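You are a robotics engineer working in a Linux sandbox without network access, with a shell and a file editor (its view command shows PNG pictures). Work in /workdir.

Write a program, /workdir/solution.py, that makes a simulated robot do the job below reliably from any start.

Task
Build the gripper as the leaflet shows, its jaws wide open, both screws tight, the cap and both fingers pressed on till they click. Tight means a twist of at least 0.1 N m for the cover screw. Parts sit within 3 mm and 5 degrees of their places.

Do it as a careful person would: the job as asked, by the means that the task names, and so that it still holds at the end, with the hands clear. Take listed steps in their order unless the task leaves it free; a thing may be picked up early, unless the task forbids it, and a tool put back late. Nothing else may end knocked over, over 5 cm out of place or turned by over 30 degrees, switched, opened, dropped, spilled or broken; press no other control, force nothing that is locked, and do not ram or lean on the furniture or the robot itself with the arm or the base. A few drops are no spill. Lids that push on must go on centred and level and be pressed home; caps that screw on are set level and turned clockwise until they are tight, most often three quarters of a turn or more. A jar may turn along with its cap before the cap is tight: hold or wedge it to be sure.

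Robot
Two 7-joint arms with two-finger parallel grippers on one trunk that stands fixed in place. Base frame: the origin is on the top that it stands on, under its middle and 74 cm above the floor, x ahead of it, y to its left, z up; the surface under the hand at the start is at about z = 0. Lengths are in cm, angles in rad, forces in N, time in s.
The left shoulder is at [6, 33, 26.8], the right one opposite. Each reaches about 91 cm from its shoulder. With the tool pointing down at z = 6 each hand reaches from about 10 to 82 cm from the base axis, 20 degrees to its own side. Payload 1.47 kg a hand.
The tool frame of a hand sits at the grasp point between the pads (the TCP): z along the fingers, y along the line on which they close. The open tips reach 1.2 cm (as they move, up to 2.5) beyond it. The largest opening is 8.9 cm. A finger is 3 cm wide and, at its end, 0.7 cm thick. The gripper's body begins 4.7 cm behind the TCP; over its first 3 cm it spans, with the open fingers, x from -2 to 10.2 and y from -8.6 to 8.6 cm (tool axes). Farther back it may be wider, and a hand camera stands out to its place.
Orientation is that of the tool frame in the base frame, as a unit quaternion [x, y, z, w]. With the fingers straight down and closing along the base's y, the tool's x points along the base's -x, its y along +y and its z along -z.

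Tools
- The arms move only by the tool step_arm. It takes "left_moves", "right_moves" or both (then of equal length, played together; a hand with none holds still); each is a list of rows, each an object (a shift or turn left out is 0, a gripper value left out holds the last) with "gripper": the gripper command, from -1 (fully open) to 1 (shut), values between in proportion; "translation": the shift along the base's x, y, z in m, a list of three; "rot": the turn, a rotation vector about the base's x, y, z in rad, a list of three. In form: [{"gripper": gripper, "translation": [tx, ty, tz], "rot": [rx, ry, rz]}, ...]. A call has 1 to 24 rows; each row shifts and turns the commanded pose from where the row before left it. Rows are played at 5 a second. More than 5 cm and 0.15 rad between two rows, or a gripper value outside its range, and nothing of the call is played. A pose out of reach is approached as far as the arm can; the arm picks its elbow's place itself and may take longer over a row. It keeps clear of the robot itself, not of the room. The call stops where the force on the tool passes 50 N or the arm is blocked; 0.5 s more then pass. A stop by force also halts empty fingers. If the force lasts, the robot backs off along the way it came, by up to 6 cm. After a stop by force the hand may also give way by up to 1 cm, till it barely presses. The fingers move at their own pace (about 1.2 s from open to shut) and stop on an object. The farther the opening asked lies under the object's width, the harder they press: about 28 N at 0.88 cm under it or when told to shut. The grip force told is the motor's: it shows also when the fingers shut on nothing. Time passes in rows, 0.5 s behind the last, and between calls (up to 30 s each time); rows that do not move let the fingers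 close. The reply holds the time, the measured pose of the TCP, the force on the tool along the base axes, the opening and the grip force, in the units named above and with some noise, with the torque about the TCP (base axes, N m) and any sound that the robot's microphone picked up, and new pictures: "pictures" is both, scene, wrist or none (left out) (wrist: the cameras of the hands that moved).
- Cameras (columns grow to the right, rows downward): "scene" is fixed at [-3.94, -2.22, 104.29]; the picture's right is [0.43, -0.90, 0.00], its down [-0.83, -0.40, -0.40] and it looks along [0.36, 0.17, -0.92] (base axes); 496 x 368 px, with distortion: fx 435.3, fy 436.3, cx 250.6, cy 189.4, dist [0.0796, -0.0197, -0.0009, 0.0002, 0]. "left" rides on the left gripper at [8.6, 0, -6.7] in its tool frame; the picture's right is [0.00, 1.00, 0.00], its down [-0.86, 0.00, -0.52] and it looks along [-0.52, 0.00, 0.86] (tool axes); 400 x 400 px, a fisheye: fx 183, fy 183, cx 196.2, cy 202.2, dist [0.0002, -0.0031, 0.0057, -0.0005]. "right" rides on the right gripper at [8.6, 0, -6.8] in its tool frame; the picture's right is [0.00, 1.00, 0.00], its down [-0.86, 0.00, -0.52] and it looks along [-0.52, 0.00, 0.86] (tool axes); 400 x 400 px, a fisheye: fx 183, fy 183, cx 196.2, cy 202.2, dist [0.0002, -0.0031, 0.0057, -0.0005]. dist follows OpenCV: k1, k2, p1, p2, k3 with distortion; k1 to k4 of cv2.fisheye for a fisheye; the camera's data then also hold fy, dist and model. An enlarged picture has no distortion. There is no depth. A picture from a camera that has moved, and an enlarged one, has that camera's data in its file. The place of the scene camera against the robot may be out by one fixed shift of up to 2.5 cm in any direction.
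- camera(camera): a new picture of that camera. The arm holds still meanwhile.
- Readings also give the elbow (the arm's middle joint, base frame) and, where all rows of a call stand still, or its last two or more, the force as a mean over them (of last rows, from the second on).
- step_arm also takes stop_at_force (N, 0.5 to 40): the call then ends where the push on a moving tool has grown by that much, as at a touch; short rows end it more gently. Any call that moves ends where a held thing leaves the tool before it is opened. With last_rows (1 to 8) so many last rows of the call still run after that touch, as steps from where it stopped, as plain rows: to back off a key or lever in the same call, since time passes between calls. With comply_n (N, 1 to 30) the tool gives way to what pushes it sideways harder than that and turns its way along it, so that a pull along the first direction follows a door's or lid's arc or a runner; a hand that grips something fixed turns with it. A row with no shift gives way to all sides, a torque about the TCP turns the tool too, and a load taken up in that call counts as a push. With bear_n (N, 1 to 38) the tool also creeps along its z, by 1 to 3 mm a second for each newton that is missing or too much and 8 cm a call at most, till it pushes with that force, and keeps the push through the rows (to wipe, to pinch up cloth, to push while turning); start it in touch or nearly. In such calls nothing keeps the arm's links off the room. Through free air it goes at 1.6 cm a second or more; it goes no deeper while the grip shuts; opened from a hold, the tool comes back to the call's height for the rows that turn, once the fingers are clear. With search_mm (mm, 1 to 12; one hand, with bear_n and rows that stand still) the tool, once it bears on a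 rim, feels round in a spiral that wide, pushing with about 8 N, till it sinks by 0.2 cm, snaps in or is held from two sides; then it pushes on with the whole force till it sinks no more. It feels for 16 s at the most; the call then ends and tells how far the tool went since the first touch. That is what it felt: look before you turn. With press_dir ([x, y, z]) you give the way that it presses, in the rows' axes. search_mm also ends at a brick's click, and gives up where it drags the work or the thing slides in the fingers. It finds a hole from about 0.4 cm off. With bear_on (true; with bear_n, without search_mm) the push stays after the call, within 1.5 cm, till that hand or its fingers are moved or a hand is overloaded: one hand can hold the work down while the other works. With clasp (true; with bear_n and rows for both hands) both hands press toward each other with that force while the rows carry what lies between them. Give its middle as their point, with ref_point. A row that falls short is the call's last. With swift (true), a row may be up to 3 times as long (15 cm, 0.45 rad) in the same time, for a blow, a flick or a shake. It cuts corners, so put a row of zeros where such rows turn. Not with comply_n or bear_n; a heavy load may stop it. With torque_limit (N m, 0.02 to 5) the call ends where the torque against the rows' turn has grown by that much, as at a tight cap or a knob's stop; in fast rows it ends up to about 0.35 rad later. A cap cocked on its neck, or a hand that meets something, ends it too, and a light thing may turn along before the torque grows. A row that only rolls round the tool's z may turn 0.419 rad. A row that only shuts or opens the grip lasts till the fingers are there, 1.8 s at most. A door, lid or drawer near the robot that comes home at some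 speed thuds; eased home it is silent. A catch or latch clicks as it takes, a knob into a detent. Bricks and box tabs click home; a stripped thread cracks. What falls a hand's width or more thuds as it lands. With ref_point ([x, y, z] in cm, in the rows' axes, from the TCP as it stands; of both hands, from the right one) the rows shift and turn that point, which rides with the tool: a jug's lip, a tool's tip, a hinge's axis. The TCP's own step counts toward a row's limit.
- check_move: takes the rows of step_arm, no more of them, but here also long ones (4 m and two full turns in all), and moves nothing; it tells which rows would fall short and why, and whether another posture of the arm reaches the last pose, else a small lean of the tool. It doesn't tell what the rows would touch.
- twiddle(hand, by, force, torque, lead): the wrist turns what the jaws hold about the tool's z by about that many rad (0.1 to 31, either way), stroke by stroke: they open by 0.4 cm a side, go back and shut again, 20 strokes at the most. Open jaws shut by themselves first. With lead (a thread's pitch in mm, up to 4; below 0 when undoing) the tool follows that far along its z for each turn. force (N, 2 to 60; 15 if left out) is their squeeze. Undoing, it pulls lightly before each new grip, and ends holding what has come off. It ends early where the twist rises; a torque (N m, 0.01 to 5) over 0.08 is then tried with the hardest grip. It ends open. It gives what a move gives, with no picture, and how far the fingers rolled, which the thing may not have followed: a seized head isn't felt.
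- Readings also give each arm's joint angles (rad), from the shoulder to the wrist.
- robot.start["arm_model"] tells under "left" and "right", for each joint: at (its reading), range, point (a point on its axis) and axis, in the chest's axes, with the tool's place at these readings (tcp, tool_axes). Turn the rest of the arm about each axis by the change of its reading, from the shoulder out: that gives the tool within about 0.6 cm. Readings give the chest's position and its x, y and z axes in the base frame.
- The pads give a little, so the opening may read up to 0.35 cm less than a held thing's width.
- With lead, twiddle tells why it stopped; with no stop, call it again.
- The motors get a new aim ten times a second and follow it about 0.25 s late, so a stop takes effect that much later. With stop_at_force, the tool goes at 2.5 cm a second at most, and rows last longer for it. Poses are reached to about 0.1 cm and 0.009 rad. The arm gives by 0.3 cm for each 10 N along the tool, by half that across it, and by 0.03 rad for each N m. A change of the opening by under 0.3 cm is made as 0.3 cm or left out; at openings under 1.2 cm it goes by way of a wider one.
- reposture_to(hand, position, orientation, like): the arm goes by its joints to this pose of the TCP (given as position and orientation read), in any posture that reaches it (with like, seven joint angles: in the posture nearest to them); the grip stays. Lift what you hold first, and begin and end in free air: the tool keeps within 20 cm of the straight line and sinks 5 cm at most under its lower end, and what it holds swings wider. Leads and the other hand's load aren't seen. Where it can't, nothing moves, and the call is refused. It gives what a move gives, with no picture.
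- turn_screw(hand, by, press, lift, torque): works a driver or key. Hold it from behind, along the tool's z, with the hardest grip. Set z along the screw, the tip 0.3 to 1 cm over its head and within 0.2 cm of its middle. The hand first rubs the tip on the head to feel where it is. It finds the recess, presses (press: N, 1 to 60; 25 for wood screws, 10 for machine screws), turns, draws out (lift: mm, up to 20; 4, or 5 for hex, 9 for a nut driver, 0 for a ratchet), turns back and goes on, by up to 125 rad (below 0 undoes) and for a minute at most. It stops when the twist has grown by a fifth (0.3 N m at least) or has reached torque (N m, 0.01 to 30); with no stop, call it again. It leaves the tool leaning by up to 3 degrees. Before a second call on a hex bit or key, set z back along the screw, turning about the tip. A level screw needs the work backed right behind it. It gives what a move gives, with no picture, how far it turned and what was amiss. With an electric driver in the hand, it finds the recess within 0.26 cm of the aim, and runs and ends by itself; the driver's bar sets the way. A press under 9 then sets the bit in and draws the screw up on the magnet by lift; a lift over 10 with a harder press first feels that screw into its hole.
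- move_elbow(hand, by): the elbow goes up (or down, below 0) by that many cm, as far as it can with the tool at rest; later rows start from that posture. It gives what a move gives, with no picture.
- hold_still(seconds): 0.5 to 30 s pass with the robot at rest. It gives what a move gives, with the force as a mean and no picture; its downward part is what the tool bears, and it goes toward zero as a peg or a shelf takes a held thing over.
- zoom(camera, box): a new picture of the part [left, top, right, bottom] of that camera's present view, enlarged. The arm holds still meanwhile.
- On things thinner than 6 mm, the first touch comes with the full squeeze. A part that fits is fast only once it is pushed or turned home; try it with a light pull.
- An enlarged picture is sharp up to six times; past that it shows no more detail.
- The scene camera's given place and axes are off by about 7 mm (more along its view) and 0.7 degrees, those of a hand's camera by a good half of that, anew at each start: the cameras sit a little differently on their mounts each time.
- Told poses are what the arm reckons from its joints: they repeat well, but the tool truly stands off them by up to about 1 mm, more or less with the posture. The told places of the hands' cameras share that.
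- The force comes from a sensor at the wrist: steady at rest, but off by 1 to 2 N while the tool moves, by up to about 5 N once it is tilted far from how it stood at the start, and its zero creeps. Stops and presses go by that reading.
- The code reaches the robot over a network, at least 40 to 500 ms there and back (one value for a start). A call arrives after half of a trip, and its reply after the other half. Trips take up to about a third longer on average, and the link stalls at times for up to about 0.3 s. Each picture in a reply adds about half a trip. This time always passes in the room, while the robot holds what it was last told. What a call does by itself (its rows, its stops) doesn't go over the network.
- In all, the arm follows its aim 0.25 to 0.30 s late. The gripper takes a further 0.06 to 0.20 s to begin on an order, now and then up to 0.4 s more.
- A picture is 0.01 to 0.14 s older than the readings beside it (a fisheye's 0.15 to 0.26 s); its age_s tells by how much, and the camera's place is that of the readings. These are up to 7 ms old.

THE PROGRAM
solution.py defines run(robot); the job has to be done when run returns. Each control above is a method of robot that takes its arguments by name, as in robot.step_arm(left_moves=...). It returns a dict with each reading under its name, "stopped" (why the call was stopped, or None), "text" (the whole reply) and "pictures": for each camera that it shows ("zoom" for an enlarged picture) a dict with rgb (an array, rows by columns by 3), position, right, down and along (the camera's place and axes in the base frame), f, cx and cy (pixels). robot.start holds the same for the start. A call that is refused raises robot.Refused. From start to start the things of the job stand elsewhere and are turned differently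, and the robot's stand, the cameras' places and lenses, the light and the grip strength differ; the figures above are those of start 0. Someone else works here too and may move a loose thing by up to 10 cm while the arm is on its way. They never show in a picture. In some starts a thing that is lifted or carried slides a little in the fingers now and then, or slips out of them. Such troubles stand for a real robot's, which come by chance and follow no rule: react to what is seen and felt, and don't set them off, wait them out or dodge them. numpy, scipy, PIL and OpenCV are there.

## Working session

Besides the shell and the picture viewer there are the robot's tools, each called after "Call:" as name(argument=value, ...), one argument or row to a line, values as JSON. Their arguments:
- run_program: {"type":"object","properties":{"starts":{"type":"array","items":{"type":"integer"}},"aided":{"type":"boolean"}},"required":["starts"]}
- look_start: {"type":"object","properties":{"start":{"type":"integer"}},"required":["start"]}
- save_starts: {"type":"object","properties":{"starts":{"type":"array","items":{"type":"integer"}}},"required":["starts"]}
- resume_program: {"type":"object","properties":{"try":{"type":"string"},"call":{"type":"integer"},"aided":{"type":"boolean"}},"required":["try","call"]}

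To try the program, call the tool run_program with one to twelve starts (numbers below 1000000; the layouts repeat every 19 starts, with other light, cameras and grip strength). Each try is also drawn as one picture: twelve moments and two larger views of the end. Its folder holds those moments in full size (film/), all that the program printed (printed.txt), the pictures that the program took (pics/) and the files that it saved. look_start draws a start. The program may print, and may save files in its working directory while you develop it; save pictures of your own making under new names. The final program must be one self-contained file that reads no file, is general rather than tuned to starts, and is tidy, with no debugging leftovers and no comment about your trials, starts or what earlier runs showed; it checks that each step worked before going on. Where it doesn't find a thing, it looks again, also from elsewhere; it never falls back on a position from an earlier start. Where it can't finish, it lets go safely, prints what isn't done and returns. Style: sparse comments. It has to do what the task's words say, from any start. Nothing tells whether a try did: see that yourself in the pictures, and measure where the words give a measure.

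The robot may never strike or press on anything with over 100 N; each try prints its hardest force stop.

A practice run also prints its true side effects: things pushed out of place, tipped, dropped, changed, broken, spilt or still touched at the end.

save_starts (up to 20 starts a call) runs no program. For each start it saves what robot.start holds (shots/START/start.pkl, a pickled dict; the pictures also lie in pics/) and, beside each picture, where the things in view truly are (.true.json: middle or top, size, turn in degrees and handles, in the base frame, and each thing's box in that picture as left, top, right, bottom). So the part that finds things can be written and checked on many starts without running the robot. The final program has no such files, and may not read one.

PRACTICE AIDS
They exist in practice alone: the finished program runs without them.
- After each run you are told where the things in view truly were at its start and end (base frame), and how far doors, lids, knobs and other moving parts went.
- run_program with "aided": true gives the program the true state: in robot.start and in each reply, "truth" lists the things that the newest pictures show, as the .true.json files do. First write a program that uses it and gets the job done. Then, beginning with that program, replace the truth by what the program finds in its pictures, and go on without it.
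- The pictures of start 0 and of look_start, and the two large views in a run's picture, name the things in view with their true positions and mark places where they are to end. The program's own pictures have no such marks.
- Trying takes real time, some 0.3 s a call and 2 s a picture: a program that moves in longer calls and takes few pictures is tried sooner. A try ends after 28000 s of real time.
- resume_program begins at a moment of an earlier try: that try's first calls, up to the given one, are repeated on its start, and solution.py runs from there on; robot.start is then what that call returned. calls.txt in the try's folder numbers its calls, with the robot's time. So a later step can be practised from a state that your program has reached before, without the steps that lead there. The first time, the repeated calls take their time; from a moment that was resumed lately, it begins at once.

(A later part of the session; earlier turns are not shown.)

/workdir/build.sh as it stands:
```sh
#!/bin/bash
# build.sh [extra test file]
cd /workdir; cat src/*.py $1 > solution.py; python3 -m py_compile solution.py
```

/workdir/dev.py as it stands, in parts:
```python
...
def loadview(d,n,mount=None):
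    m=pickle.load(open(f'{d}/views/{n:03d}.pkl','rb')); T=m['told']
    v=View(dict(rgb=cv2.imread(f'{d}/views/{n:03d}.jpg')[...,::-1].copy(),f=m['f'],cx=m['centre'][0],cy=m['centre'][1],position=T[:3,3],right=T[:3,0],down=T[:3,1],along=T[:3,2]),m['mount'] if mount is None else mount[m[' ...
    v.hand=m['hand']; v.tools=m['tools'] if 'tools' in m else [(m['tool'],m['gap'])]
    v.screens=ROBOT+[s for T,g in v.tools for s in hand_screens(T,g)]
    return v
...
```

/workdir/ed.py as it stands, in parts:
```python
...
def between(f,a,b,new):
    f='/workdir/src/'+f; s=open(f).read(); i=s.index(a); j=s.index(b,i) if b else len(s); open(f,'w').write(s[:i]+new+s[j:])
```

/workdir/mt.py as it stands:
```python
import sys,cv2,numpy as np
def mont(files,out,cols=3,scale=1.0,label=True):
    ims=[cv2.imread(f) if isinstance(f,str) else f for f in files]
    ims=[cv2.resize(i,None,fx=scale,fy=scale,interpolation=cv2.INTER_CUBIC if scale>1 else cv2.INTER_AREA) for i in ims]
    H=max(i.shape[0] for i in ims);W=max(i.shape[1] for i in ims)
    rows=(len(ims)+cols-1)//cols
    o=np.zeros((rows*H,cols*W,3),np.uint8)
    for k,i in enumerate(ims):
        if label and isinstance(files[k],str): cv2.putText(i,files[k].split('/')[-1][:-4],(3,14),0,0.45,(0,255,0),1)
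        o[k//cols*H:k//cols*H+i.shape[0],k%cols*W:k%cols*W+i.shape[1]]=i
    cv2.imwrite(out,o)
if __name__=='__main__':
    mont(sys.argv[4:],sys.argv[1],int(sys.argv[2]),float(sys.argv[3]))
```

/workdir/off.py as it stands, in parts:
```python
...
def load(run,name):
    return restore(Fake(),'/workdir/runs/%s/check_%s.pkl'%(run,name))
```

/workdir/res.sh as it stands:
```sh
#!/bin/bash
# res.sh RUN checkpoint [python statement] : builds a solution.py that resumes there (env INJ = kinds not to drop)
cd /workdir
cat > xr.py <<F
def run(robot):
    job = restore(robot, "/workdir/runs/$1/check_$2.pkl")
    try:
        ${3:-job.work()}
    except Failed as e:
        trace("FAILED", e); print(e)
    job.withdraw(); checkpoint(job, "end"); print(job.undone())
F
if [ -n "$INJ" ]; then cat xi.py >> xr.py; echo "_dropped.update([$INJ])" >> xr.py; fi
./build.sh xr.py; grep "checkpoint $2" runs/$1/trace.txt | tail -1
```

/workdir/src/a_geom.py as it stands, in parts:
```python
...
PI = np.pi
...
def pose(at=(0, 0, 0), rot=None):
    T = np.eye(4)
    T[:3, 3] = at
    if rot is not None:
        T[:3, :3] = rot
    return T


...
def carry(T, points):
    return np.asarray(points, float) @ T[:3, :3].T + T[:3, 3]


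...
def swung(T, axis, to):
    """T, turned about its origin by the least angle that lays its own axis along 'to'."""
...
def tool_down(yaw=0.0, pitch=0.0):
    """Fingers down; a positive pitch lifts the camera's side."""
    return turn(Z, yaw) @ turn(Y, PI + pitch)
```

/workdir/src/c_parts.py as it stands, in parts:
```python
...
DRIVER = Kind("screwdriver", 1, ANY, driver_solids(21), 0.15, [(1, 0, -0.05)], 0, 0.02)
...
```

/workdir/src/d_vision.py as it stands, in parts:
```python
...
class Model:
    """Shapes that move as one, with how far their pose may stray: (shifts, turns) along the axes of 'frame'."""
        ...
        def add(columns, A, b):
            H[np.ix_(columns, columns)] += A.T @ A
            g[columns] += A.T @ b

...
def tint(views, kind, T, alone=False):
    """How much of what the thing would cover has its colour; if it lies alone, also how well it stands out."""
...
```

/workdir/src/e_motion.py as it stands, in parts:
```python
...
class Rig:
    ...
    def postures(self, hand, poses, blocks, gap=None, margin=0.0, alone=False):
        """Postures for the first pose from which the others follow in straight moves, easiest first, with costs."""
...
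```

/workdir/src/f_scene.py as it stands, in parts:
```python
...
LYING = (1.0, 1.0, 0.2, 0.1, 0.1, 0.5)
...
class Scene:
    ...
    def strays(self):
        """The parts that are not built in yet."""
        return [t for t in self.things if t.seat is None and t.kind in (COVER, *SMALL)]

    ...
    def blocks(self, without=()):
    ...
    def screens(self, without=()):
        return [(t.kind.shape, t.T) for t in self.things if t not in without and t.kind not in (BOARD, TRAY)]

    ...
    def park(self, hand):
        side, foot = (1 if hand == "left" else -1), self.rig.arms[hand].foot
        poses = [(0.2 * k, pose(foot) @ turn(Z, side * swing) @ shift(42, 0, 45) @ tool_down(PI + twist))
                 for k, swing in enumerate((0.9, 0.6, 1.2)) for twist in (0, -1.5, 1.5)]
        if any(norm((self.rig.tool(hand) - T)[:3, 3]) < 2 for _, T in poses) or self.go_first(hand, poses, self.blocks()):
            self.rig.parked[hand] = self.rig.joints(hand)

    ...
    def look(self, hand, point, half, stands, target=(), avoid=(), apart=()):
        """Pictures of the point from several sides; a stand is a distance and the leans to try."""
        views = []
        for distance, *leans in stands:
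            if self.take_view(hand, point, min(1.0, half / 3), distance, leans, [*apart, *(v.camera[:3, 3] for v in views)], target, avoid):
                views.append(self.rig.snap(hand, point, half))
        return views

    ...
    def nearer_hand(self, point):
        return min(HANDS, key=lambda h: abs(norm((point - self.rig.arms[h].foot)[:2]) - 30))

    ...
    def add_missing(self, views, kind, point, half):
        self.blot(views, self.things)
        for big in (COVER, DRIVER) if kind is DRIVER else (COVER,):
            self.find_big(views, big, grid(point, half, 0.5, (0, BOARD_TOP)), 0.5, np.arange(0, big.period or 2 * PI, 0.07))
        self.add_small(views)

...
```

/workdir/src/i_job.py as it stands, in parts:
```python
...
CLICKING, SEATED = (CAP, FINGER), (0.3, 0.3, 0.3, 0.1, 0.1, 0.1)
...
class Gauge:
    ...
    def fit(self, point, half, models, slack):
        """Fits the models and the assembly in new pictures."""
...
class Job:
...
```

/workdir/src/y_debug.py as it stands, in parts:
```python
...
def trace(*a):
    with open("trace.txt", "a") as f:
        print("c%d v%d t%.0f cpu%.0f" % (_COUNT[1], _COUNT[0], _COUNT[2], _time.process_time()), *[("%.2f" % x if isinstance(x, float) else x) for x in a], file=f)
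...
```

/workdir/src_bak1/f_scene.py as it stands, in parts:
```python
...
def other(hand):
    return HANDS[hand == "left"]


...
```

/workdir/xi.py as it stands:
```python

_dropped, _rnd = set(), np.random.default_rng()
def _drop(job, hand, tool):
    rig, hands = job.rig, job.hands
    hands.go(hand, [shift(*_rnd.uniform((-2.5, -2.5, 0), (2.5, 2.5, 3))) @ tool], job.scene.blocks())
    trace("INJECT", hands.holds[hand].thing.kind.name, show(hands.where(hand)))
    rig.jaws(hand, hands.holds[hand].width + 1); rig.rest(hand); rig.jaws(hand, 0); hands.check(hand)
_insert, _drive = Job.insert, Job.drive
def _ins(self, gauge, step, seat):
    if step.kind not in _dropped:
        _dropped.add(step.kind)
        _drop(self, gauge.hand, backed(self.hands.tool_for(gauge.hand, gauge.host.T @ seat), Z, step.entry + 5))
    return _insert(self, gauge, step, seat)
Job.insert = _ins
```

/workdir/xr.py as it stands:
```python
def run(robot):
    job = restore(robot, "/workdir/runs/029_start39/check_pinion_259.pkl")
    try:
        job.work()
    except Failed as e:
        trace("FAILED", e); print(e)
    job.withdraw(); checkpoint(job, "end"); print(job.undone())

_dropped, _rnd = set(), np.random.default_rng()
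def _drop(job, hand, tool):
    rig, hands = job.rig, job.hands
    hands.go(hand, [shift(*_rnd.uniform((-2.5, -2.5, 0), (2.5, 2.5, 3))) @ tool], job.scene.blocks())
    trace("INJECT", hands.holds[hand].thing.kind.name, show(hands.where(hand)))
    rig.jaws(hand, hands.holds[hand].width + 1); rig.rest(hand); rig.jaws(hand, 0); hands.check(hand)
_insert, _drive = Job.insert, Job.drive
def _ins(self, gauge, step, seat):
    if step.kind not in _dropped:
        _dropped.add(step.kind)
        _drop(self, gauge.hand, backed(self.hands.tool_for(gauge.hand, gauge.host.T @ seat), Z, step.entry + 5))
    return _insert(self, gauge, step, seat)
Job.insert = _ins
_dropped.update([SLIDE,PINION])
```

```bash
cd /workdir; head -3 runs/031_start39/calls.txt | cut -c1-200; tail -2 runs/031_start39/calls.txt | cut -c1-200; grep -n -i "refus" runs/031_start39/calls.txt | cut -c1-160 | head; grep -E " 246[0-9]\.[0-9]" runs/031_start39/calls.txt | cut -c1-160; cat src/d_vision.py
```

```text
1 1.8 s reposture_to
2 3.7 s reposture_to
3 5.1 s reposture_to
1514 2726.5 s step_arm
1515 2727.8 s step_arm
1362 2461.0 s step_arm
1363 2462.3 s step_arm
1364 2463.5 s step_arm
1365 2463.6 s zoom
1366 2463.8 s zoom
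1367 2466.6 s reposture_to
1368 2467.9 s reposture_to
1369 2469.7 s reposture_to

# ---------------------------------------------------------------- pictures and edge fitting

BINS = 12          # directions of edges told apart in a search
BLURS = (0.8, 1.5, 3.0)
CHANCE = 0.33      # the support that an edge needs to count for a pose
SHIFTS = np.array([s for s in itertools.product(np.linspace(-1, 1, 15), repeat=2) if norm(s) < 1.05])


class View:
    """An enlarged picture with its camera; 'mount' is the hand's correction of the told camera pose."""

    def __init__(self, picture, mount):
        self.rgb, self.f = picture["rgb"], picture["f"]
        self.centre, self.half = np.array([picture["cx"], picture["cy"]]), np.array(self.rgb.shape[1::-1]) / 2
        axes = np.c_[picture["right"], picture["down"], picture["along"]]
        self.told = pose(picture["position"], Rotation.from_matrix(axes).as_matrix())
        self.mount, self.drift, self.screens, self.cache, self.spreads = mount, np.zeros(3), [], {}, {}
        self.blank = np.zeros(self.rgb.shape[:2], bool)

    @property
    def camera(self):
        return shift(*self.drift) @ self.told @ self.mount

    def project(self, points):
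        p = carry(inv(self.camera), points)
        return p[..., :2] / np.maximum(p[..., 2:], 0.1) * self.f + self.centre

    def on_plane(self, pixels, z):
        pixels, camera = np.atleast_2d(pixels), self.camera
        way = np.c_[(pixels - self.centre) / self.f, np.ones(len(pixels))] @ camera[:3, :3].T
        return camera[:3, 3] + way * (z - camera[2, 3]) / np.minimum(way[:, 2:], -1e-3)

    def scale_at(self, point):
        """Pixels to the cm."""
        return self.f / max(1.0, carry(inv(self.camera), point)[2])

    @property
    def ground_scale(self):
        return self.scale_at(self.on_plane(self.half, 0)[0])

    def field(self, blur):
        """Colour gradients as a doubled-angle vector (two channels), and the gradient at which an edge counts half."""
        if blur not in self.cache:
            image = cv2.GaussianBlur(self.rgb.astype(np.float32), (0, 0), blur)
            gx = cv2.Sobel(image, cv2.CV_32F, 1, 0, scale=blur / 8)
            gy = cv2.Sobel(image, cv2.CV_32F, 0, 1, scale=blur / 8)
            mean = np.full((1, 3), 1 / 3)
            self.cache[blur] = np.dstack([cv2.transform(gx * gx - gy * gy, mean), cv2.transform(2 * gx * gy, mean),
                                          1.0 + 0.02 * cv2.transform(image, mean)])
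        return self.cache[blur]

    def responses(self, spread):
        """For each direction, how strong an edge lies within 'spread' pixels; stacked, with a blank margin."""
        if spread not in self.spreads:
            a, b, floor = cv2.split(self.field(0.8 if spread < 3 else 1.5))
            power = np.hypot(a, b) + 1e-6
            strength = power / (power + 2 * floor ** 2)
            disc = cv2.getStructuringElement(cv2.MORPH_ELLIPSE, (2 * spread + 1,) * 2)
            layers = []
            for angle in np.arange(BINS) * 2 * PI / BINS:
                match = np.maximum((a * float(np.cos(angle)) + b * float(np.sin(angle))) / power, 0)
                layer = cv2.blur(cv2.dilate(strength * match * match, disc), (spread | 1,) * 2)
                layers.append(np.pad(100 * (layer - CHANCE) * ~self.blank, 1).astype(np.int8))
            self.spreads[spread] = np.array(layers)
        return self.spreads[spread]

    def coloured(self, colour):
        if colour not in self.cache:
            hue, spread, dull, rich, dark, bright = colour
            h, s, v = cv2.split(cv2.cvtColor(cv2.blur(self.rgb, (3, 3)).astype(np.float32), cv2.COLOR_RGB2HSV))
            self.cache[colour] = (np.abs(wrap(h - hue, 360)) <= spread) & (s >= dull) & (s <= rich) & (v >= dark) & (v <= bright)
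        return self.cache[colour]

    def foreign(self):
        """Pixels that stand out from their wider surroundings."""
        if "foreign" not in self.cache:
            ground = cv2.medianBlur(self.rgb, int(6 * self.ground_scale) | 1) + np.float32(15)
            ratio = np.log((cv2.blur(self.rgb, (3, 3)) + np.float32(15)) / ground)
            self.cache["foreign"] = (np.abs(ratio.mean(2)) > 0.17) | (np.ptp(ratio, axis=2) > 0.12)
        return self.cache["foreign"]

    def blot(self, solids, T):
        """Leaves what these solids cover out of all further searches."""
        self.blank = self.blank | grown(self.silhouette(solids, T), 0.35 * self.ground_scale)
        self.spreads = {}

    def erase(self, model):
        """Takes the model's own edges out of the picture."""
        known = np.zeros(self.rgb.shape[:2], bool)
        points, tangents, lengths = model.outline(self, [])
        for k in np.linspace(-0.5, 0.5, 5):
            known[tuple(self.project(carry(model.T, points + k * tangents * lengths[:, None])).round().astype(int).T[::-1])] = True
        self.cache, self.spreads = {blur: self.field(blur).copy() for blur in BLURS}, {}
        for blur in BLURS:
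            self.cache[blur][grown(known, 1.5 + blur), :2] = 0

    def crowding(self, colour, size):
        """How densely edges lie on this colour, round each pixel."""
        a, b, floor = cv2.split(self.field(0.8))
        power = np.hypot(a, b)
        return cv2.GaussianBlur(power / (power + 3 * floor ** 2) * grown(self.coloured(colour), 2), (0, 0), size)

    def busy_spots(self):
        """Pixels where edges of several directions crowd, with how much they do."""
        scale, (a, b, floor) = self.ground_scale, cv2.split(self.field(0.8))
        power = np.hypot(a, b)
        whole, a, b = (cv2.GaussianBlur(c * ~self.blank / (power + 3 * floor ** 2), (0, 0), 0.5 * scale) for c in (power, a, b))
        busy = whole - np.hypot(a, b)
        peaks = (busy >= cv2.dilate(busy, np.ones((int(1.6 * scale) | 1,) * 2))) & (busy > 0.2)
        return np.argwhere(peaks)[:, ::-1].astype(float), busy[peaks]

    def sample(self, image, pixels):
        flat = pixels.reshape(len(pixels), -1, 2).astype(np.float32)
        found = cv2.remap(image, flat, None, cv2.INTER_LINEAR, borderMode=cv2.BORDER_REPLICATE)
        return found.reshape(pixels.shape[:-1] + image.shape[2:])

    def open_to(self, points, screens=(), margin=4):
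        """Which points lie in the picture, hidden neither by the robot nor by the screens."""
        pixels = self.project(points)
        seen = (np.abs(pixels + 0.5 - self.half) < self.half - margin - 0.5).all(1)
        seen[seen] = ~self.blank[tuple(pixels[seen].astype(int).T[::-1])]
        for shape, T in self.screens + list(screens):
            if seen.any():
                back = inv(T)
                seen[seen] = ~shape.hides(carry(back, points[seen]), carry(back, self.camera[:3, 3]))
        return seen

    def normals(self, points, tangents):
        pixels = self.project(points)
        return pixels, unit(self.project(points + 0.01 * tangents) - pixels)[:, ::-1] * (1, -1)

    def nearest_edges(self, pixels, normals, blur, reach):
        """Offset along each normal to the likeliest picture edge, that edge's strength (0 to 1), and its weight.

        With a wide reach, the points first agree on one shift."""
        step = max(0.5, blur * 0.7)
        count = int(np.ceil(reach * (1.3 if reach > 4 else 1) / step))
        offsets = np.arange(-count - 1, count + 2) * step
        spots = pixels[:, None] + offsets[:, None] * normals[:, None]
        side = normals[:, None, ::-1] * (1.5 * blur, -1.5 * blur)
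        field = sum(self.sample(self.field(blur), spots + k * side) for k in (-1, 0, 1)) / 3
        nx, ny = normals.T[..., None]
        power = np.sqrt(np.maximum(field[..., 0] * (nx * nx - ny * ny) + field[..., 1] * 2 * nx * ny, 0))
        left, mid, right, offsets = power[:, :-2], power[:, 1:-1], power[:, 2:], offsets[1:-1]
        strength = mid ** 2 / (mid ** 2 + field[:, 1:-1, 2] ** 2) * ((mid >= left) & (mid > right))
        rows, agreed = np.arange(len(pixels)), np.zeros(len(pixels))
        if reach > 4:
            soft = strength.copy()
            for k in range(1, count // 3 + 1):
                fade = np.exp(-(4.5 * k / count) ** 2)
                soft[:, k:] = np.maximum(soft[:, k:], fade * strength[:, :-k])
                soft[:, :-k] = np.maximum(soft[:, :-k], fade * strength[:, k:])
            along = reach * SHIFTS @ normals.T
            votes = soft[rows, np.round(along / step).astype(int) + count].sum(1)
            agreed, reach = along[(votes * (1 - 0.1 * (SHIFTS ** 2).sum(1))).argmax()], reach / 2
        best = (strength * np.exp(-((offsets - agreed[:, None]) / reach) ** 2)).argmax(1)
        left, mid, right, strength = (a[rows, best] for a in (left, mid, right, strength))
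        miss = offsets[best] + (0.5 * (right - left) / (2 * mid - left - right + 1e-6)).clip(-0.5, 0.5) * step
        return miss, strength, strength / np.sqrt(1 + ((miss - agreed) / (0.35 * reach)) ** 2) / blur

    def silhouette(self, solids, T):
        mask = np.zeros(self.rgb.shape[:2], np.uint8)
        for s in solids:
            corners = carry(T, np.vstack([np.c_[s["outline"], np.full(len(s["outline"]), z)] for z in s["z"]]))
            depth = carry(inv(self.camera), corners)[:, 2] - 1
            if not s["cut"] and depth.max() > 0:
                (a, da), (b, db) = ((corners[side], depth[side, None]) for side in (depth > 0, depth <= 0))
                crossings = (a[:, None] * -db + b * da[:, None]) / (da[:, None] - db)
                pixels = self.project(np.vstack([a, crossings.reshape(-1, 3)]))
                cv2.fillConvexPoly(mask, cv2.convexHull(pixels.round().astype(np.int32)), 1)
        return mask > 0


class Model:
    """Shapes that move as one, with how far their pose may stray: (shifts, turns) along the axes of 'frame'."""

    def __init__(self, members, T, leeway, frame=None):
        self.members = [(members, np.eye(4))] if isinstance(members, Shape) else members
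        self.T = self.prior = T
        axes = np.kron(np.eye(2), np.eye(3) if frame is None else frame[:3, :3])
        self.hold = 3.0 / np.array(leeway)[:, None] * axes.T
        self.share = self.least = self.gain = self.length = 0.0

    def placed(self):
        return [(shape, self.T @ T) for shape, T in self.members]

    @property
    def first(self):
        return self.T @ self.members[0][1]

    def outline(self, view, screens):
        """Visible edge points and tangents in the model's frame, and the length that each stands for."""
        runs, placed = [], self.placed()
        for (shape, own), member in zip(self.members, placed):
            T = member[1]
            points, tangents = shape.edges_from(carry(inv(T), view.camera[:3, 3]))
            seen = view.open_to(carry(T, points), screens + [m for m in placed if m is not member])
            runs.append((carry(own, points[seen]), tangents[seen] @ own[:3, :3].T, np.full(seen.sum(), shape.spacing)))
        return [np.concatenate(part) for part in zip(*runs)]


def schedule(reach):
    """Blur and reach, from coarse to fine."""
    reaches = np.geomspace(max(reach, 2.5), 2.0, 3 + int(2.2 * np.log2(max(reach, 2.5) / 2)))
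    return [(min(BLURS, key=lambda b: abs(b - r / 10)), r) for r in reaches] + [(0.8, 2.0)]


def fit(views, models, slack, screens=(), wobble=0.05, calibrate=False):
    """Draws the models, which may be out by 'slack', onto the pictures' edges, and notes how well they agree.

    Each camera may stand off by 'wobble'; with 'calibrate', their common mount is corrected too."""
    views, n = [copy.copy(v) for v in views], 6 * len(models)
    size, drifts = n + 3 * len(views) + 6, [v.drift for v in views]
    steps = schedule(slack * max(v.scale_at(models[0].T[:3, 3]) for v in views))
    for k, (blur, reach) in enumerate(steps):
        if k in (0, len(steps) // 2 + 1):
            outlines = [[m.outline(v, list(screens) + [p for other in models if other is not m for p in other.placed()])
                         for v in views] for m in models]
        H, g = np.zeros((size, size)), np.zeros(size)

        def add(columns, A, b):
            H[np.ix_(columns, columns)] += A.T @ A
            g[columns] += A.T @ b

        for i, model in enumerate(models):
            own_columns, found, lengths = 6 * i + np.arange(6), [np.zeros(1)], [np.full(1, 0.01)]
            add(own_columns, model.hold, model.hold @ gap_between(model.T, model.prior))
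            for j, (view, (points, tangents, length)) in enumerate(zip(views, outlines[i])):
                if not len(points):
                    continue
                points, camera = carry(model.T, points), view.camera
                pixels, normals = view.normals(points, tangents @ model.T[:3, :3].T)
                miss, strength, weight = view.nearest_edges(pixels, normals, blur, reach)
                p = carry(inv(camera), points)
                slope = np.c_[normals, -(normals * p[:, :2]).sum(1) / p[:, 2]] * (view.f / p[:, 2] * weight)[:, None]
                outer = slope @ camera[:3, :3].T
                add(np.r_[own_columns, n + 3 * j + np.arange(3), size - 6:size],
                    np.c_[outer, np.cross(points - model.T[:3, 3], outer), -outer, -slope, np.cross(slope, p)], miss * weight)
                found.append(strength * np.exp(-0.125 * miss ** 2))
                lengths.append(length)
            model.least = min([f @ l / l.sum() for f, l in zip(found, lengths) if l.sum() > 1.5], default=0)
            found, lengths = np.concatenate(found), np.concatenate(lengths)
            model.length, model.share = lengths.sum(), found @ lengths / lengths.sum()
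            model.gain = (model.share - CHANCE) * model.length
        for j, (view, off) in enumerate(zip(views, np.broadcast_to(wobble, len(views)))):
            add(n + 3 * j + np.arange(3), np.eye(3) * 3 / off, (drifts[j] - view.drift) * 3 / off)
        hold = np.diag(3 / np.array([0.3, 0.3, 0.6, 0.006, 0.006, 0.006]) * (1 if calibrate else 1e4))
        add(np.arange(size - 6, size), hold, hold @ gap_between(views[0].mount, np.eye(4)) * calibrate)
        step = np.linalg.solve(H, g)
        for i, model in enumerate(models):
            model.T = nudged(model.T, step[6 * i:6 * i + 6])
        for j, view in enumerate(views):
            view.drift = view.drift + step[n + 3 * j:n + 3 * j + 3]
        if calibrate:
            views[0].mount[:] = views[0].mount @ nudged(np.eye(4), step[-6:])
    return views


def search(views, shape, poses, places, grain):
    """Slides each pose over the places; gives the best placing of each with its gain, best first."""
    centre, places = places.mean(0), places.astype(np.float32)
    totals = np.zeros((len(poses), len(places)), np.float32)
    for view in views:
        pixels, back = view.project(places + carry(poses[0], shape.middle)), inv(view.camera)
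        scale = view.ground_scale
        near = np.flatnonzero((np.abs(pixels - view.half) < view.half + scale * shape.radius).all(1))
        if not len(near):
            continue
        layers = view.responses(int(np.clip(round(0.7 * grain * scale), 1, 9)))
        (_, height, width), centre = layers.shape, places[near].mean(0)
        moves = (places[near] @ back[:3, :3].T).astype(np.float32).T[..., None]
        for total, T in zip(totals, poses):
            points, tangents, length = shape.sketch(carry(inv(T), view.camera[:3, 3] - centre))
            points = carry(T, points)
            normals = view.normals(points + centre, tangents @ T[:3, :3].T)[1]
            layer = np.round(heading(normals.T) * BINS / PI).astype(np.int32) % BINS
            x, y, z = moves + carry(back, points).astype(np.float32).T[:, None]
            z = np.float32(view.f) / np.maximum(z, 1)
            u = (x * z + np.float32(view.centre[0] + 1.5)).clip(0, width - 1).astype(np.int32)
            v = (y * z + np.float32(view.centre[1] + 1.5)).clip(0, height - 1).astype(np.int32)
            total[near] += layers.take((layer * height + v) * width + u).sum(1, dtype=np.int32) * (length / 100)
    return [(totals[i].max(), shift(*places[totals[i].argmax()]) @ poses[i]) for i in np.argsort(-totals.max(1))]


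def grid(centre, half, grain, heights=(0.0,)):
    xs, ys = (c + grain * np.arange(-round(h / grain), round(h / grain) + 1) for c, h in zip(centre, np.broadcast_to(half, 2)))
    return np.array(list(itertools.product(xs, ys, heights)))


def grown(mask, pixels):
    return cv2.dilate(mask.astype(np.uint8), cv2.getStructuringElement(cv2.MORPH_ELLIPSE, (int(2 * pixels) | 1,) * 2)) > 0


def tint(views, kind, T, alone=False):
    """How much of what the thing would cover has its colour; if it lies alone, also how well it stands out."""
    counts = np.array([0, 1.0, 0, 1.0])
    for view in views:
        covered, coloured = view.silhouette(kind.bulk, T), view.coloured(kind.colour) & ~view.blank
        if alone:
            ring = grown(covered, 0.9 * view.ground_scale) & ~grown(covered, 0.35 * view.ground_scale) & ~view.blank
            coloured = coloured & view.foreign()
            counts[2:] += (ring & coloured).sum(), ring.sum()
        counts[:2] += (covered & coloured).sum(), (covered & ~view.blank).sum() + 0.3 * (covered & view.blank).sum()
    return counts[0] / counts[1] - counts[2] / counts[3]
```

```bash
cd /workdir; cat >> xi.py <<'E'
def _drv(self, gauge):
    if DRIVER not in _dropped:
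        _dropped.add(DRIVER)
        hold = self.hands.holds[gauge.hand]
        for yaw in _rnd.permutation(12) * PI / 6:
            tool = pose(carry(gauge.host.T, (0, 0, 5)), swung(tool_down(yaw) @ hold.T, Z, Z)[:3, :3]) @ inv(hold.T)
            if self.rig.postures(gauge.hand, [tool], self.scene.blocks()):
                _drop(self, gauge.hand, tool)
    return _drive(self, gauge)
Job.drive = _drv
E
./res.sh 031_start39 pad_1367
```

```text
c1367 v346 t2467 cpu261 checkpoint pad_1367
```

Call:
resume_program(
  try="031_start39",
  call=1367,
)

```text
start 39: the program crashed; ended at 3627 s after 773 calls; force stops 0; side effects: none; picture: runs/032_start39/film.png
truly, at the start (base frame, cm): gripper body middle [31.6, 7.5, 4.4], turned -85.0 degrees; toothed slide middle [27.5, 38.6, 2.6], turned -88.0 degrees; red finger pad middle [36.6, 23.5, 2.5], turned -124.0 degrees; toothed slide middle [47.2, -2.7, 1.7], turned -74.0 degrees; red finger pad middle [23.7, -2.7, 1.6], turned -38.0 degrees; brass pinion middle [43.2, 11.0, 1.3], turned -114.0 degrees; blue slotted cover middle [35.3, -18.5, 1.3], turned -90.0 degrees; flanged bush middle [23.6, -7.8, 0.8], turned 146.0 degrees; gripper finger middle [21.6, 42.3, 1.9], turned 150.0 degrees; gripper finger middle [31.5, 45.1, 1.9], turned 115.0 degrees; yellow shaft cap middle [21.4, -24.0, 0.7], turned 131.0 degrees; cover screw middle [37.4, -2.4, 0.4], turned 179.0 degrees; cover screw middle [22.2, 3.3, 0.4], turned 138.0 degrees; jaw board middle [34.7, 33.4, 0.5], turned -88.0 degrees; cross screwdriver middle [44.3, -21.5, 2.4], turned -90.0 degrees; cover board middle [36.8, -21.5, 0.9], turned -90.0 degrees
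truly, at the end (base frame, cm): gripper body middle [31.7, 7.6, 4.4], turned -85.0 degrees; toothed slide middle [31.5, 9.4, 6.7], turned -85.0 degrees; red finger pad middle [31.9, 4.4, 10.9], turned 95.0 degrees; toothed slide middle [31.8, 5.7, 6.7], turned 95.0 degrees; red finger pad middle [34.0, 25.9, 2.5], turned 135.0 degrees; brass pinion middle [31.7, 7.6, 6.3], turned -85.0 degrees; blue slotted cover middle [31.7, 7.6, 6.5], turned 95.0 degrees; flanged bush middle [21.9, -1.8, 1.2], turned -76.0 degrees; gripper finger middle [32.0, 3.2, 9.3], turned 95.0 degrees; gripper finger middle [19.8, 8.1, 1.0], turned -91.0 degrees; yellow shaft cap middle [51.5, 12.1, 1.1], turned -179.0 degrees; cover screw middle [32.2, 1.6, 6.5], turned -42.0 degrees; cover screw middle [31.2, 13.5, 6.5], turned 79.0 degrees
While putting a pad in: the body is not where it was.
While putting a pad in: the body is not where it was.
While putting a pad in: the body is not where it was.
While putting a pad in: the body is not where it was.
While putting a pad in: the body is not where it was.
While putting a pad in: the body is not where it was.
While putting a pad in: the body is not where it was.
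While putting a pad in: the body is not where it was.
While putting a pad in: the body is not where it was.
While putting a pad in: the body is not where it was.
While putting a pad in: the body is not where it was.
While putting a pad in: the body is not where it was.
putting a pad in does not succeed
Traceback (most recent call last):
  File "solution.py", line 2467, in run
    job.withdraw(); checkpoint(job, "end"); print(job.undone())
                                                  ~~~~~~~~~~^^
  File "solution.py", line 2385, in undone
    + ["screwdriver not seen back in its place"] * self.driver_out + ["jaws not seen to be wide open"] * (not self.checked))
      ~~~~~~~~~~~~~~~~~~~~~~~~~~~~~~~~~~~~~~~~~~~^~~~~~~~~~~~~~~~~
TypeError: can't multiply sequence by non-int of type 'numpy.bool'
```

```bash
cd /workdir; cut -c1-200 runs/032_start39/trace.txt | grep -v "identify" | head -50
```

```text
c1367 v346 t2467 cpu1 checkpoint pad_1367
c1377 v349 t2466 cpu6 inspect left pad 3 [23.95 19.68  0.63  1.04  6.1 ] False [23.95 19.68  0.63  1.04  6.1 ] low 0.49 0.08 0.00
c1392 v352 t2493 cpu10 inspect right pad 3 [20.27 -0.17 -0.37 -0.6   1.2 ] True [20.24 -0.16 -0.38  0.58  0.01] low -0.38 0.11 0.00
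c1407 v355 t2520 cpu13 inspect left pad 3 [ 22.6    0.75   0.5  -12.    80.13] False [ 22.6    0.75   0.5  -12.    80.13] low -0.36 0.08 0.16
c1421 v358 t2545 cpu17 inspect right pad 3 [24.37  0.05  0.09 -1.5   7.34] False [24.37  0.05  0.09 -1.5   7.34] low -0.03 0.07 0.00
c1456 v382 t2574 cpu20 candidate pad [20.87  3.98  1.12] 0.84
c1468 v385 t2595 cpu24 inspect left pad 3 [22.11  3.04  1.18 57.85 89.96] False [22.11  3.04  1.18 57.85 89.96] low 0.08 0.84 0.90
c1468 v385 t2595 cpu25 pick left pad cost 6.46 grasp [  0.07   1.81   4.46  90.   105.  ] tool [ 23.3    2.38   2.99 147.84 164.96]
c1471 v386 t2602 cpu25 last look [ 0.    0.04 -0.    0.06 -0.11 -0.03] 0.92 17.01
c1473 v386 t2607 cpu25 down [ 0.01 -0.05  0.02 -0.16  0.15  0.01] [ 0.1  0.4 -1.3]
c1475 v386 t2609 cpu25 closed left pad gap 1.41 width 1.41 [ 0.2  0.3 -1.2]
c1483 v387 t2620 cpu26 held 1 [ 0.08  0.2   0.01 -0.96  0.32  0.91] 0.87 17.41 1
c1484 v388 t2620 cpu26   body [ 0.01 -0.05  0.05  0.15  0.08  0.06] 0.62 0.62 drift [-0. -0. -0.]
c1484 v388 t2620 cpu26 compare [-0.14 -0.03  0.36 -0.05 -5.98 -0.04] 0.84 0.84 17.41
c1484 v388 t2620 cpu26   jaw [ 0.54 -0.    0.   -0.   -0.   -0.32] 0.23 40.01
c1490 v390 t2628 cpu27   body [ 0.07 -0.01  0.08  0.11 -0.18  0.08] 0.53 0.49 drift [ 0.04 -0.13 -0.06]
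c1490 v390 t2628 cpu27   along [19.5  19.53 19.47 19.48 19.62  8.23  5.82]
c1490 v390 t2628 cpu27 compare [-0.   -0.   -0.01  0.06  0.3  -0.02] 0.84 0.80 38.21
c1490 v390 t2628 cpu27   jaw [ 0.51  0.01  0.07 -0.06 -0.02 -0.62] 0.31 79.41
c1493 v392 t2631 cpu28   body [-0.01 -0.06  0.1  -0.03  0.14  1.05] 0.28 0.27 drift [-0.27 -0.32  0.08]
c1493 v392 t2631 cpu28 RETRY the body is not where it was
c1505 v392 t2671 cpu47 refused left [ 1.34 -0.07  0.04  2.58  0.97 -0.61 -1.03] glided [-0.26 -0.    0.25  0.01 -0.02  0.01  0.03]
c1506 v393 t2671 cpu47 held 1 [ 0.19 -0.04 -0.16 -0.93  1.12 -0.51] 0.90 17.61 1
c1510 v394 t2677 cpu47 held 1 [-0.15 -0.16  0.04  0.8  -1.42 -0.04] 0.85 17.51 1
c1515 v395 t2684 cpu47 handover [ 0.04  0.03  0.03 -0.23 -0.05  0.33] 0.87 39.01
c1520 v395 t2694 cpu47 closed right pad gap 2.21 width 2.20 [-0.8  0.8  0.7]
c1527 v396 t2706 cpu47 held 1 [-0.08  0.02  0.07 -0.12 -0.84  0.11] 0.77 19.11 1
c1546 v400 t2735 cpu49   body [ 0.04 -0.03  0.08  0.11 -0.36 -0.04] 0.64 0.62 drift [-0.03 -0.01 -0.03]
c1546 v400 t2735 cpu49 checkpoint pad_1546
c1553 v403 t2744 cpu50 inspect left pad 3 [33.87 25.49  0.91  0.8   0.11] True [33.88 25.49  0.91  0.81  0.06] low 0.91 0.81 0.87
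c1553 v403 t2744 cpu51 pick left pad cost 1.14 grasp [  0.38   0.     3.72  -0.   180.  ] tool [ 34.26  25.49   4.63   0.81 179.94]
c1557 v404 t2752 cpu51 last look [-0.01 -0.07  0.02  0.02  0.14  0.07] 0.90 18.61
c1559 v404 t2757 cpu51 down [-0.03 -0.   -0.04 -0.14 -0.08  0.03] [ 0.2  0.4 -1.5]
c1561 v404 t2760 cpu51 closed left pad gap 2.21 width 2.20 [ 0.2  0.3 -1.5]
c1566 v405 t2766 cpu52 held 1 [ 0.09  0.09  0.14 -0.02  2.24 -0.18] 0.71 13.81 1
c1567 v406 t2766 cpu52   body [ 0.01 -0.02  0.16 -0.   -0.3  -0.02] 0.63 0.63 drift [ 0.  0. -0.]
c1567 v406 t2766 cpu52 compare [ 0.03 -0.01 -0.04  0.38 -0.18  0.17] 0.82 0.82 8.81
c1567 v406 t2766 cpu52   jaw [-0.14  0.05 -0.   -0.08 -0.07 -0.46] 0.23 34.71
c1572 v408 t2772 cpu53   body [-0.03  0.06  0.09  0.15 -0.19 -0.04] 0.47 0.43 drift [-0.18 -0.2  -0.08]
c1572 v408 t2772 cpu53 RETRY the body is not where it was
c1578 v409 t2783 cpu53 held 1 [-0.18  0.08 -0.06  0.59 -2.52  0.92] 0.77 13.51 1
c1593 v413 t2806 cpu54   body [ 0.01  0.07  0.09  0.24 -0.26 -0.05] 0.64 0.63 drift [ 0.04 -0.02  0.  ]
c1593 v413 t2806 cpu54 checkpoint pad_1593
c1600 v416 t2815 cpu55 inspect left pad 3 [33.99 25.73  0.92  1.21  0.24] True [34.   25.73  0.92  1.23  0.13] low 0.92 0.88 0.92
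c1600 v416 t2815 cpu56 pick left pad cost 1.44 grasp [  0.38   0.     3.72 180.   180.  ] tool [  34.39   25.74    4.64 -178.77  179.87]
c1605 v417 t2824 cpu56 last look [-0.    0.06 -0.    0.12 -0.1   0.04] 0.88 22.71
c1607 v417 t2829 cpu56 down [ 0.05  0.01 -0.   -0.04  0.09 -0.13] [-0.1  0.  -1.6]
c1609 v417 t2831 cpu56 closed left pad gap 2.21 width 2.20 [-0.2  0.  -1.5]
c1616 v418 t2843 cpu56 held 1 [-0.18 -0.01 -0.06  0.03 -1.66  0.03] 0.74 19.31 1
c1617 v419 t2843 cpu57   body [ 0.02 -0.02  0.08  0.07 -0.09 -0.01] 0.47 0.47 drift [ 0.  0. -0.]
```

View /workdir/runs/032_start39/film.png

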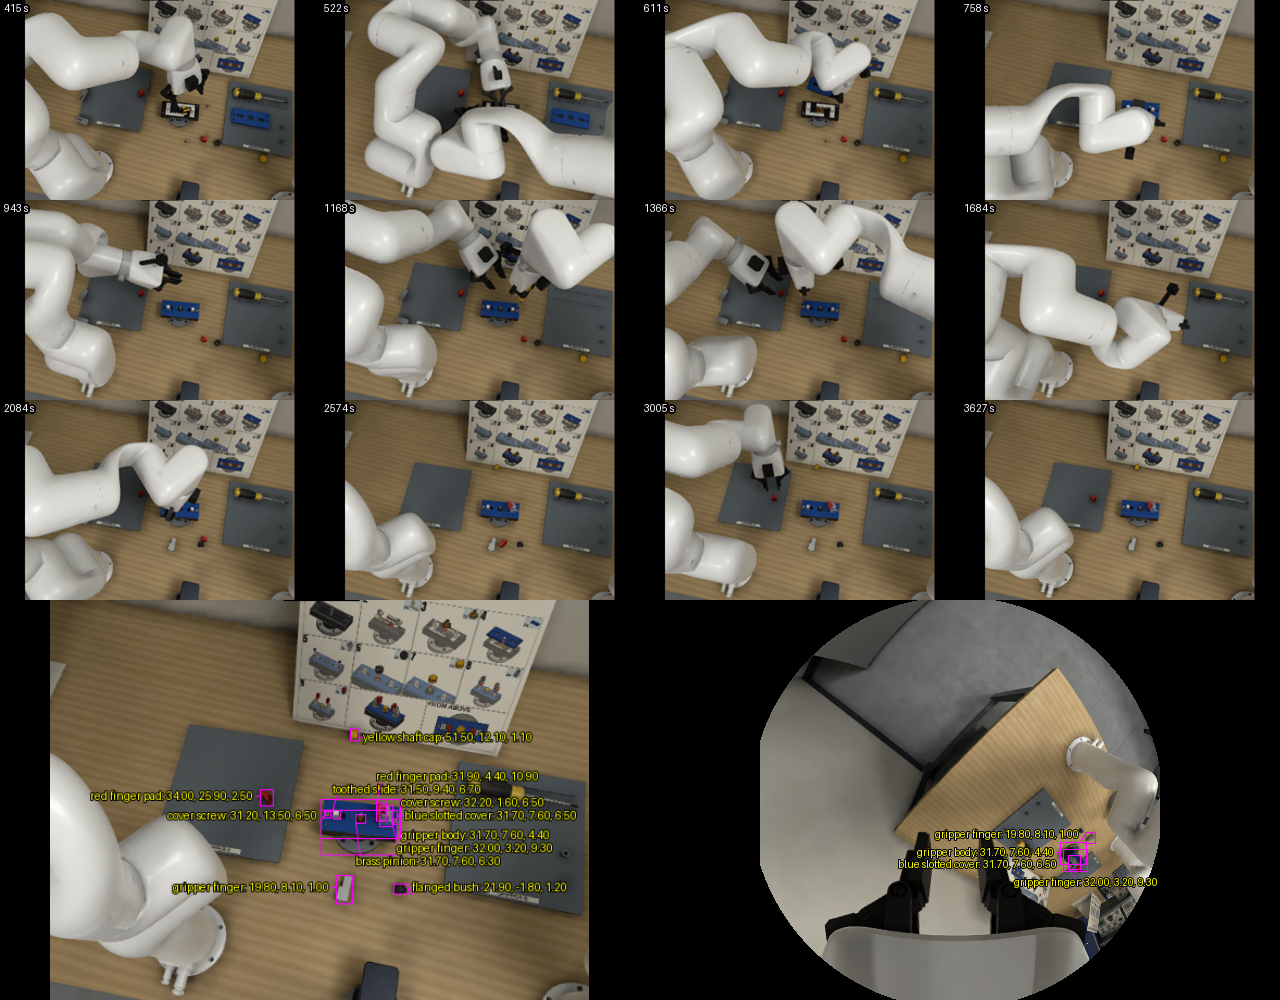

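```bash
cd /workdir; ./build.sh; cat dev.py; cat fits.py | head -30; ls runs | tr '\n' ' '
```

```text
import glob,pickle,os,json
for _f in sorted(glob.glob('/workdir/src/*.py')):
    exec(compile(open(_f).read(),_f,'exec'))
from mt import mont
np.set_printoptions(precision=3,suppress=True,linewidth=170)
def draw(view,items,scale=2,gam=0.7,screens=(),r=14):
    im=cv2.resize(view.rgb[...,::-1],None,fx=scale,fy=scale,interpolation=cv2.INTER_CUBIC)
    im=(255*(im/255.)**gam).astype(np.uint8)
    pts,tan,_=Model(list(items),np.eye(4),[1]*6).outline(view,list(screens)) if items else ([],0,0)
    if not len(pts): return im
    px,n=view.normals(pts,tan)
    miss,st,_=view.nearest_edges(px,n,0.8,2.0)
    for p,m,s in zip(px,miss,st):
        q=((p+0.5)*scale-0.5)*16
        cv2.circle(im,(int(q[0]),int(q[1])),r,(0,255,0) if s>0.5 and abs(m)<1.3 else (255,0,255),-1,cv2.LINE_AA,4)
    return im
def trace(*a): print(*[("%.2f" % x if isinstance(x, float) else x) for x in a])
def loadview(d,n,mount=None):
    m=pickle.load(open(f'{d}/views/{n:03d}.pkl','rb')); T=m['told']
    v=View(dict(rgb=cv2.imread(f'{d}/views/{n:03d}.jpg')[...,::-1].copy(),f=m['f'],cx=m['centre'][0],cy=m['centre'][1],position=T[:3,3],right=T[:3,0],down=T[:3,1],along=T[:3,2]),m['mount'] if mount is None else mount[m['hand']])
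    v.hand=m['hand']; v.tools=m['tools'] if 'tools' in m else [(m['tool'],m['gap'])]
    v.screens=ROBOT+[s for T,g in v.tools for s in hand_screens(T,g)]
    return v
def truth(i):
    seen={}
    for c in ['scene','left','right']:
        for t in json.load(open(f'/workdir/shots/{i%19}/pics/000_{c}.true.json'))['things']: seen[(t['name'],tuple(t['centre']))]=t
    return list(seen.values())
def show(T): return np.r_[T[:3,3],np.degrees(heading(T[:3,0])),np.degrees(angle_between(T[:3,2],Z))].round(2)
def loadall(d,mount=None): return [loadview(d,int(os.path.basename(f)[:3]),mount) for f in sorted(glob.glob(d+'/views/*.pkl'))]
def mosaic(views,s=4,z=0):
    xs=np.arange(80,-8,-1/s); ys=np.arange(80,-80,-1/s); YY,XX=np.meshgrid(ys,xs); P=np.dstack([XX,YY,0*XX+z])
    best=np.full(XX.shape,1e9); out=np.zeros(XX.shape+(3,),np.uint8)
    for v in views:
        uv=v.project(P).astype(np.float32); d=np.abs(uv-200).max(2); m=(d<best)&(d<200); best[m]=d[m]
        out[m]=cv2.remap(cv2.GaussianBlur(v.rgb,(0,0),0.3*12/s)[...,::-1],uv,None,cv2.INTER_LINEAR)[m]
    return out
# fits.py rundir [name|-] [first view] [last view] : overlays of saved fits
from dev import *
import sys
d=sys.argv[1]; name=sys.argv[2] if len(sys.argv)>2 else '-'; lo=int(sys.argv[3]) if len(sys.argv)>3 else 0; hi=int(sys.argv[4]) if len(sys.argv)>4 else 9999
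K={k.name:k for k in list(globals().values()) if isinstance(k,Kind)}
f=open(d+'/fits.pkl','rb'); ims=[]
sc=float(os.environ.get('S',1.25))
while True:
    try: r=pickle.load(f)
    except EOFError: break
    if name!='-' and r['name'] not in name.split(','): continue
    for n,drift in r['views']:
        if lo<=n<=hi:
            v=loadview(d,n); v.drift=drift
            im=draw(v,[] if os.environ.get('RAW') else [(K[k].shape,T) for m in r['models'] for k,T in m],sc,r=int(os.environ.get('R',11)))
            cv2.putText(im,'%d %s %s'%(n,r['name'],v.hand),(3,16),0,0.55,(0,255,255),1,cv2.LINE_AA); ims.append(im)
print(len(ims))
mont(ims[:int(os.environ.get('N',12))],'v/a.png',int(os.environ.get('C',4)),1)
002_start1 003_start0 004_start0 005_start0 006_start0 007_start0 008_start0 008_start19 009_start0 009_start20 010_start0 011_start0 011_start10 011_start12 011_start14 011_start17 011_start2 011_start6 011_start8 012_start0 012_start2 012_start8 013_start0 014_start0 015_start0 016_start0 017_start0 018_start0 019_start0 020_start0 021_start0 021_start1 021_start4 022_start1 023_start1 024_start1 025_start1 026_start11 026_start13 026_start3 026_start5 026_start7 026_start9 027_start15 027_start16 027_start22 027_start24 027_start26 027_start28 028_start0 029_start38 029_start39 030_start39 031_start39 032_start39 
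```

```bash
cd /workdir; cat > t24.py <<'E'
from dev import *
import sys
K={k.name:k for k in list(globals().values()) if isinstance(k,Kind)}
for d in sys.argv[1:]:
    f=open(d+'/fits.pkl','rb'); rs=[]
    while True:
        try: r=pickle.load(f)
        except EOFError: break
        rs.append(r)
    rs=[r for r in rs if r['name']=='final'] or [r for r in rs if len(r['views'])==2 and len(r['models'])==1 and r['name']=='compare'][-2:]
    for r in rs:
        vs=[]
        for n,drift in r['views']:
            v=loadview(d,n); v.drift=drift; vs.append(v)
        parts=[(K[k],T) for m in r['models'] for k,T in m]
        out=[]
        for i,(k,T) in enumerate(parts):
            m=Model(k.shape,T,SEATED); fit(vs,[m],0.3,[(a.shape,b) for j,(a,b) in enumerate(parts) if j!=i],0.01)
            out.append('%s %.2f/%.0f/%.2f'%(k.name[:4],m.share,m.length/k.shape.radius,tint(vs,k,m.T)))
        print(d[5:],len(vs),' '.join(out))
E
python3 t24.py runs/026_* runs/027_* runs/032_*
```

```text
027_start15 3 body 0.82/19/0.29 slid 0.70/1/0.24 slid 0.38/0/0.13 pini 0.00/0/0.25 cove 0.89/22/0.58 scre 0.77/19/0.50 scre 0.59/8/0.68 bush 0.81/17/0.18 cap 0.81/40/0.75 fing 0.81/30/0.64 fing 0.67/22/0.38 pad 0.87/29/0.69 pad 0.87/25/0.88
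027_start16 3 body 0.86/19/0.27 slid 0.78/0/0.16 slid 0.53/1/0.24 pini 0.00/0/0.23 cove 0.91/23/0.62 scre 0.69/12/0.55 scre 0.75/19/0.47 bush 0.80/17/0.18 cap 0.77/38/0.67 fing 0.76/30/0.65 fing 0.75/22/0.40 pad 0.88/28/0.66 pad 0.88/25/0.84
027_start22 3 body 0.85/18/0.26 slid 0.74/1/0.14 slid 0.95/0/0.22 pini 0.00/0/0.23 cove 0.89/23/0.60 scre 0.63/13/0.57 scre 0.72/20/0.68 bush 0.85/16/0.16 cap 0.82/36/0.63 fing 0.83/34/0.62 fing 0.75/21/0.38 pad 0.85/29/0.68 pad 0.87/26/0.85
027_start22 3 body 0.83/20/0.28 slid 0.87/0/0.13 slid 0.44/1/0.17 pini 0.00/0/0.28 cove 0.86/22/0.60 scre 0.79/15/0.62 scre 0.75/20/0.64 bush 0.81/18/0.17 cap 0.82/42/0.80 fing 0.79/30/0.55 fing 0.77/30/0.48 pad 0.89/28/0.74 pad 0.83/28/0.81
027_start24 3 body 0.84/20/0.31 slid 0.79/1/0.14 slid 0.43/1/0.13 pini 0.00/0/0.28 cove 0.88/22/0.61 scre 0.65/11/0.58 scre 0.75/19/0.46 bush 0.81/18/0.15 cap 0.81/49/0.92 fing 0.79/30/0.61 fing 0.76/22/0.43 pad 0.85/28/0.70 pad 0.85/25/0.86
027_start26 3 body 0.84/19/0.23 slid 0.30/0/0.12 slid 0.76/1/0.20 pini 0.00/0/0.24 cove 0.91/22/0.64 scre 0.83/19/0.44 scre 0.62/12/0.56 bush 0.86/16/0.12 cap 0.81/40/0.70 fing 0.82/30/0.59 fing 0.78/22/0.38 pad 0.89/28/0.67 pad 0.88/25/0.85
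032_start39 2 body 0.89/12/0.25 slid 0.33/0/0.17 slid 0.88/1/0.15 pini 0.00/0/0.10 cove 0.90/15/0.75 scre 0.69/10/0.55 scre 0.85/7/0.68 bush 0.27/8/0.13 cap 0.20/33/0.12 fing 0.21/30/0.30 fing 0.80/14/0.49 pad 0.90/13/0.83
032_start39 2 body 0.76/14/0.34 slid 0.00/0/0.24 slid 0.80/0/0.13 pini 0.00/0/0.11 cove 0.78/15/0.68 scre 0.78/14/0.68 scre 0.88/4/0.66 bush 0.38/9/0.15 cap 0.22/28/0.14 fing 0.22/33/0.30 fing 0.78/22/0.67 pad 0.85/18/0.66
```

```bash
cd /workdir; python3 - <<'E'
from ed import *
between('f_scene.py', '''    def look_around(self, point):''', '''    def add_missing(''', '''    def forget_absent(self, views, things):
        """Forgets those of the things that the pictures no longer show in their places."""
        for thing in things if views else ():
            model = Model(thing.kind.shape, thing.T, LYING)
            fit(views, [model], 0.3, self.screens([thing]), 0.1)
            if model.length > 5 * thing.kind.shape.radius and model.share < 0.38:
                trace("forgotten", thing.kind.name, thing.middle, model.share)
                self.things.remove(thing)

    def look_around(self, point):
        """Pictures of what lies within some 14 cm of the point."""
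        hand = self.nearer_hand(point)
        self.park(other(hand))
        views = self.look(hand, point * (1, 1, 0) + Z, 15, [(34, 0.1, 0.3, 0.5), (34, 0.5, 0.3)], self.things)
        self.forget_absent(views, self.strays())
        return views

''')
E
sed -n '/def forget_absent/,/def search_assembly/p' src/f_scene.py; cat ed.py
```

```text
    def forget_absent(self, views, things):
        """Forgets those of the things that the pictures no longer show in their places."""
        for thing in things if views else ():
            model = Model(thing.kind.shape, thing.T, LYING)
            fit(views, [model], 0.3, self.screens([thing]), 0.1)
            if model.length > 5 * thing.kind.shape.radius and model.share < 0.38:
                trace("forgotten", thing.kind.name, thing.middle, model.share)
                self.things.remove(thing)

    def look_around(self, point):
        """Pictures of what lies within some 14 cm of the point."""
        hand = self.nearer_hand(point)
        self.park(other(hand))
        views = self.look(hand, point * (1, 1, 0) + Z, 15, [(34, 0.1, 0.3, 0.5), (34, 0.5, 0.3)], self.things)
        self.forget_absent(views, self.strays())
        return views

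    def add_missing(self, views, kind, point, half):
        self.blot(views, self.things)
        for big in (COVER, DRIVER) if kind is DRIVER else (COVER,):
            self.find_big(views, big, grid(point, half, 0.5, (0, BOARD_TOP)), 0.5, np.arange(0, big.period or 2 * PI, 0.07))
        self.add_small(views)

    def search_assembly(self, kind):
def sub(f,a,b,n=1):
    f='/workdir/src/'+f; s=open(f).read(); assert a in s,(f,a); open(f,'w').write(s.replace(a,b,n))
def between(f,a,b,new):
    f='/workdir/src/'+f; s=open(f).read(); i=s.index(a); j=s.index(b,i) if b else len(s); open(f,'w').write(s[:i]+new+s[j:])
```

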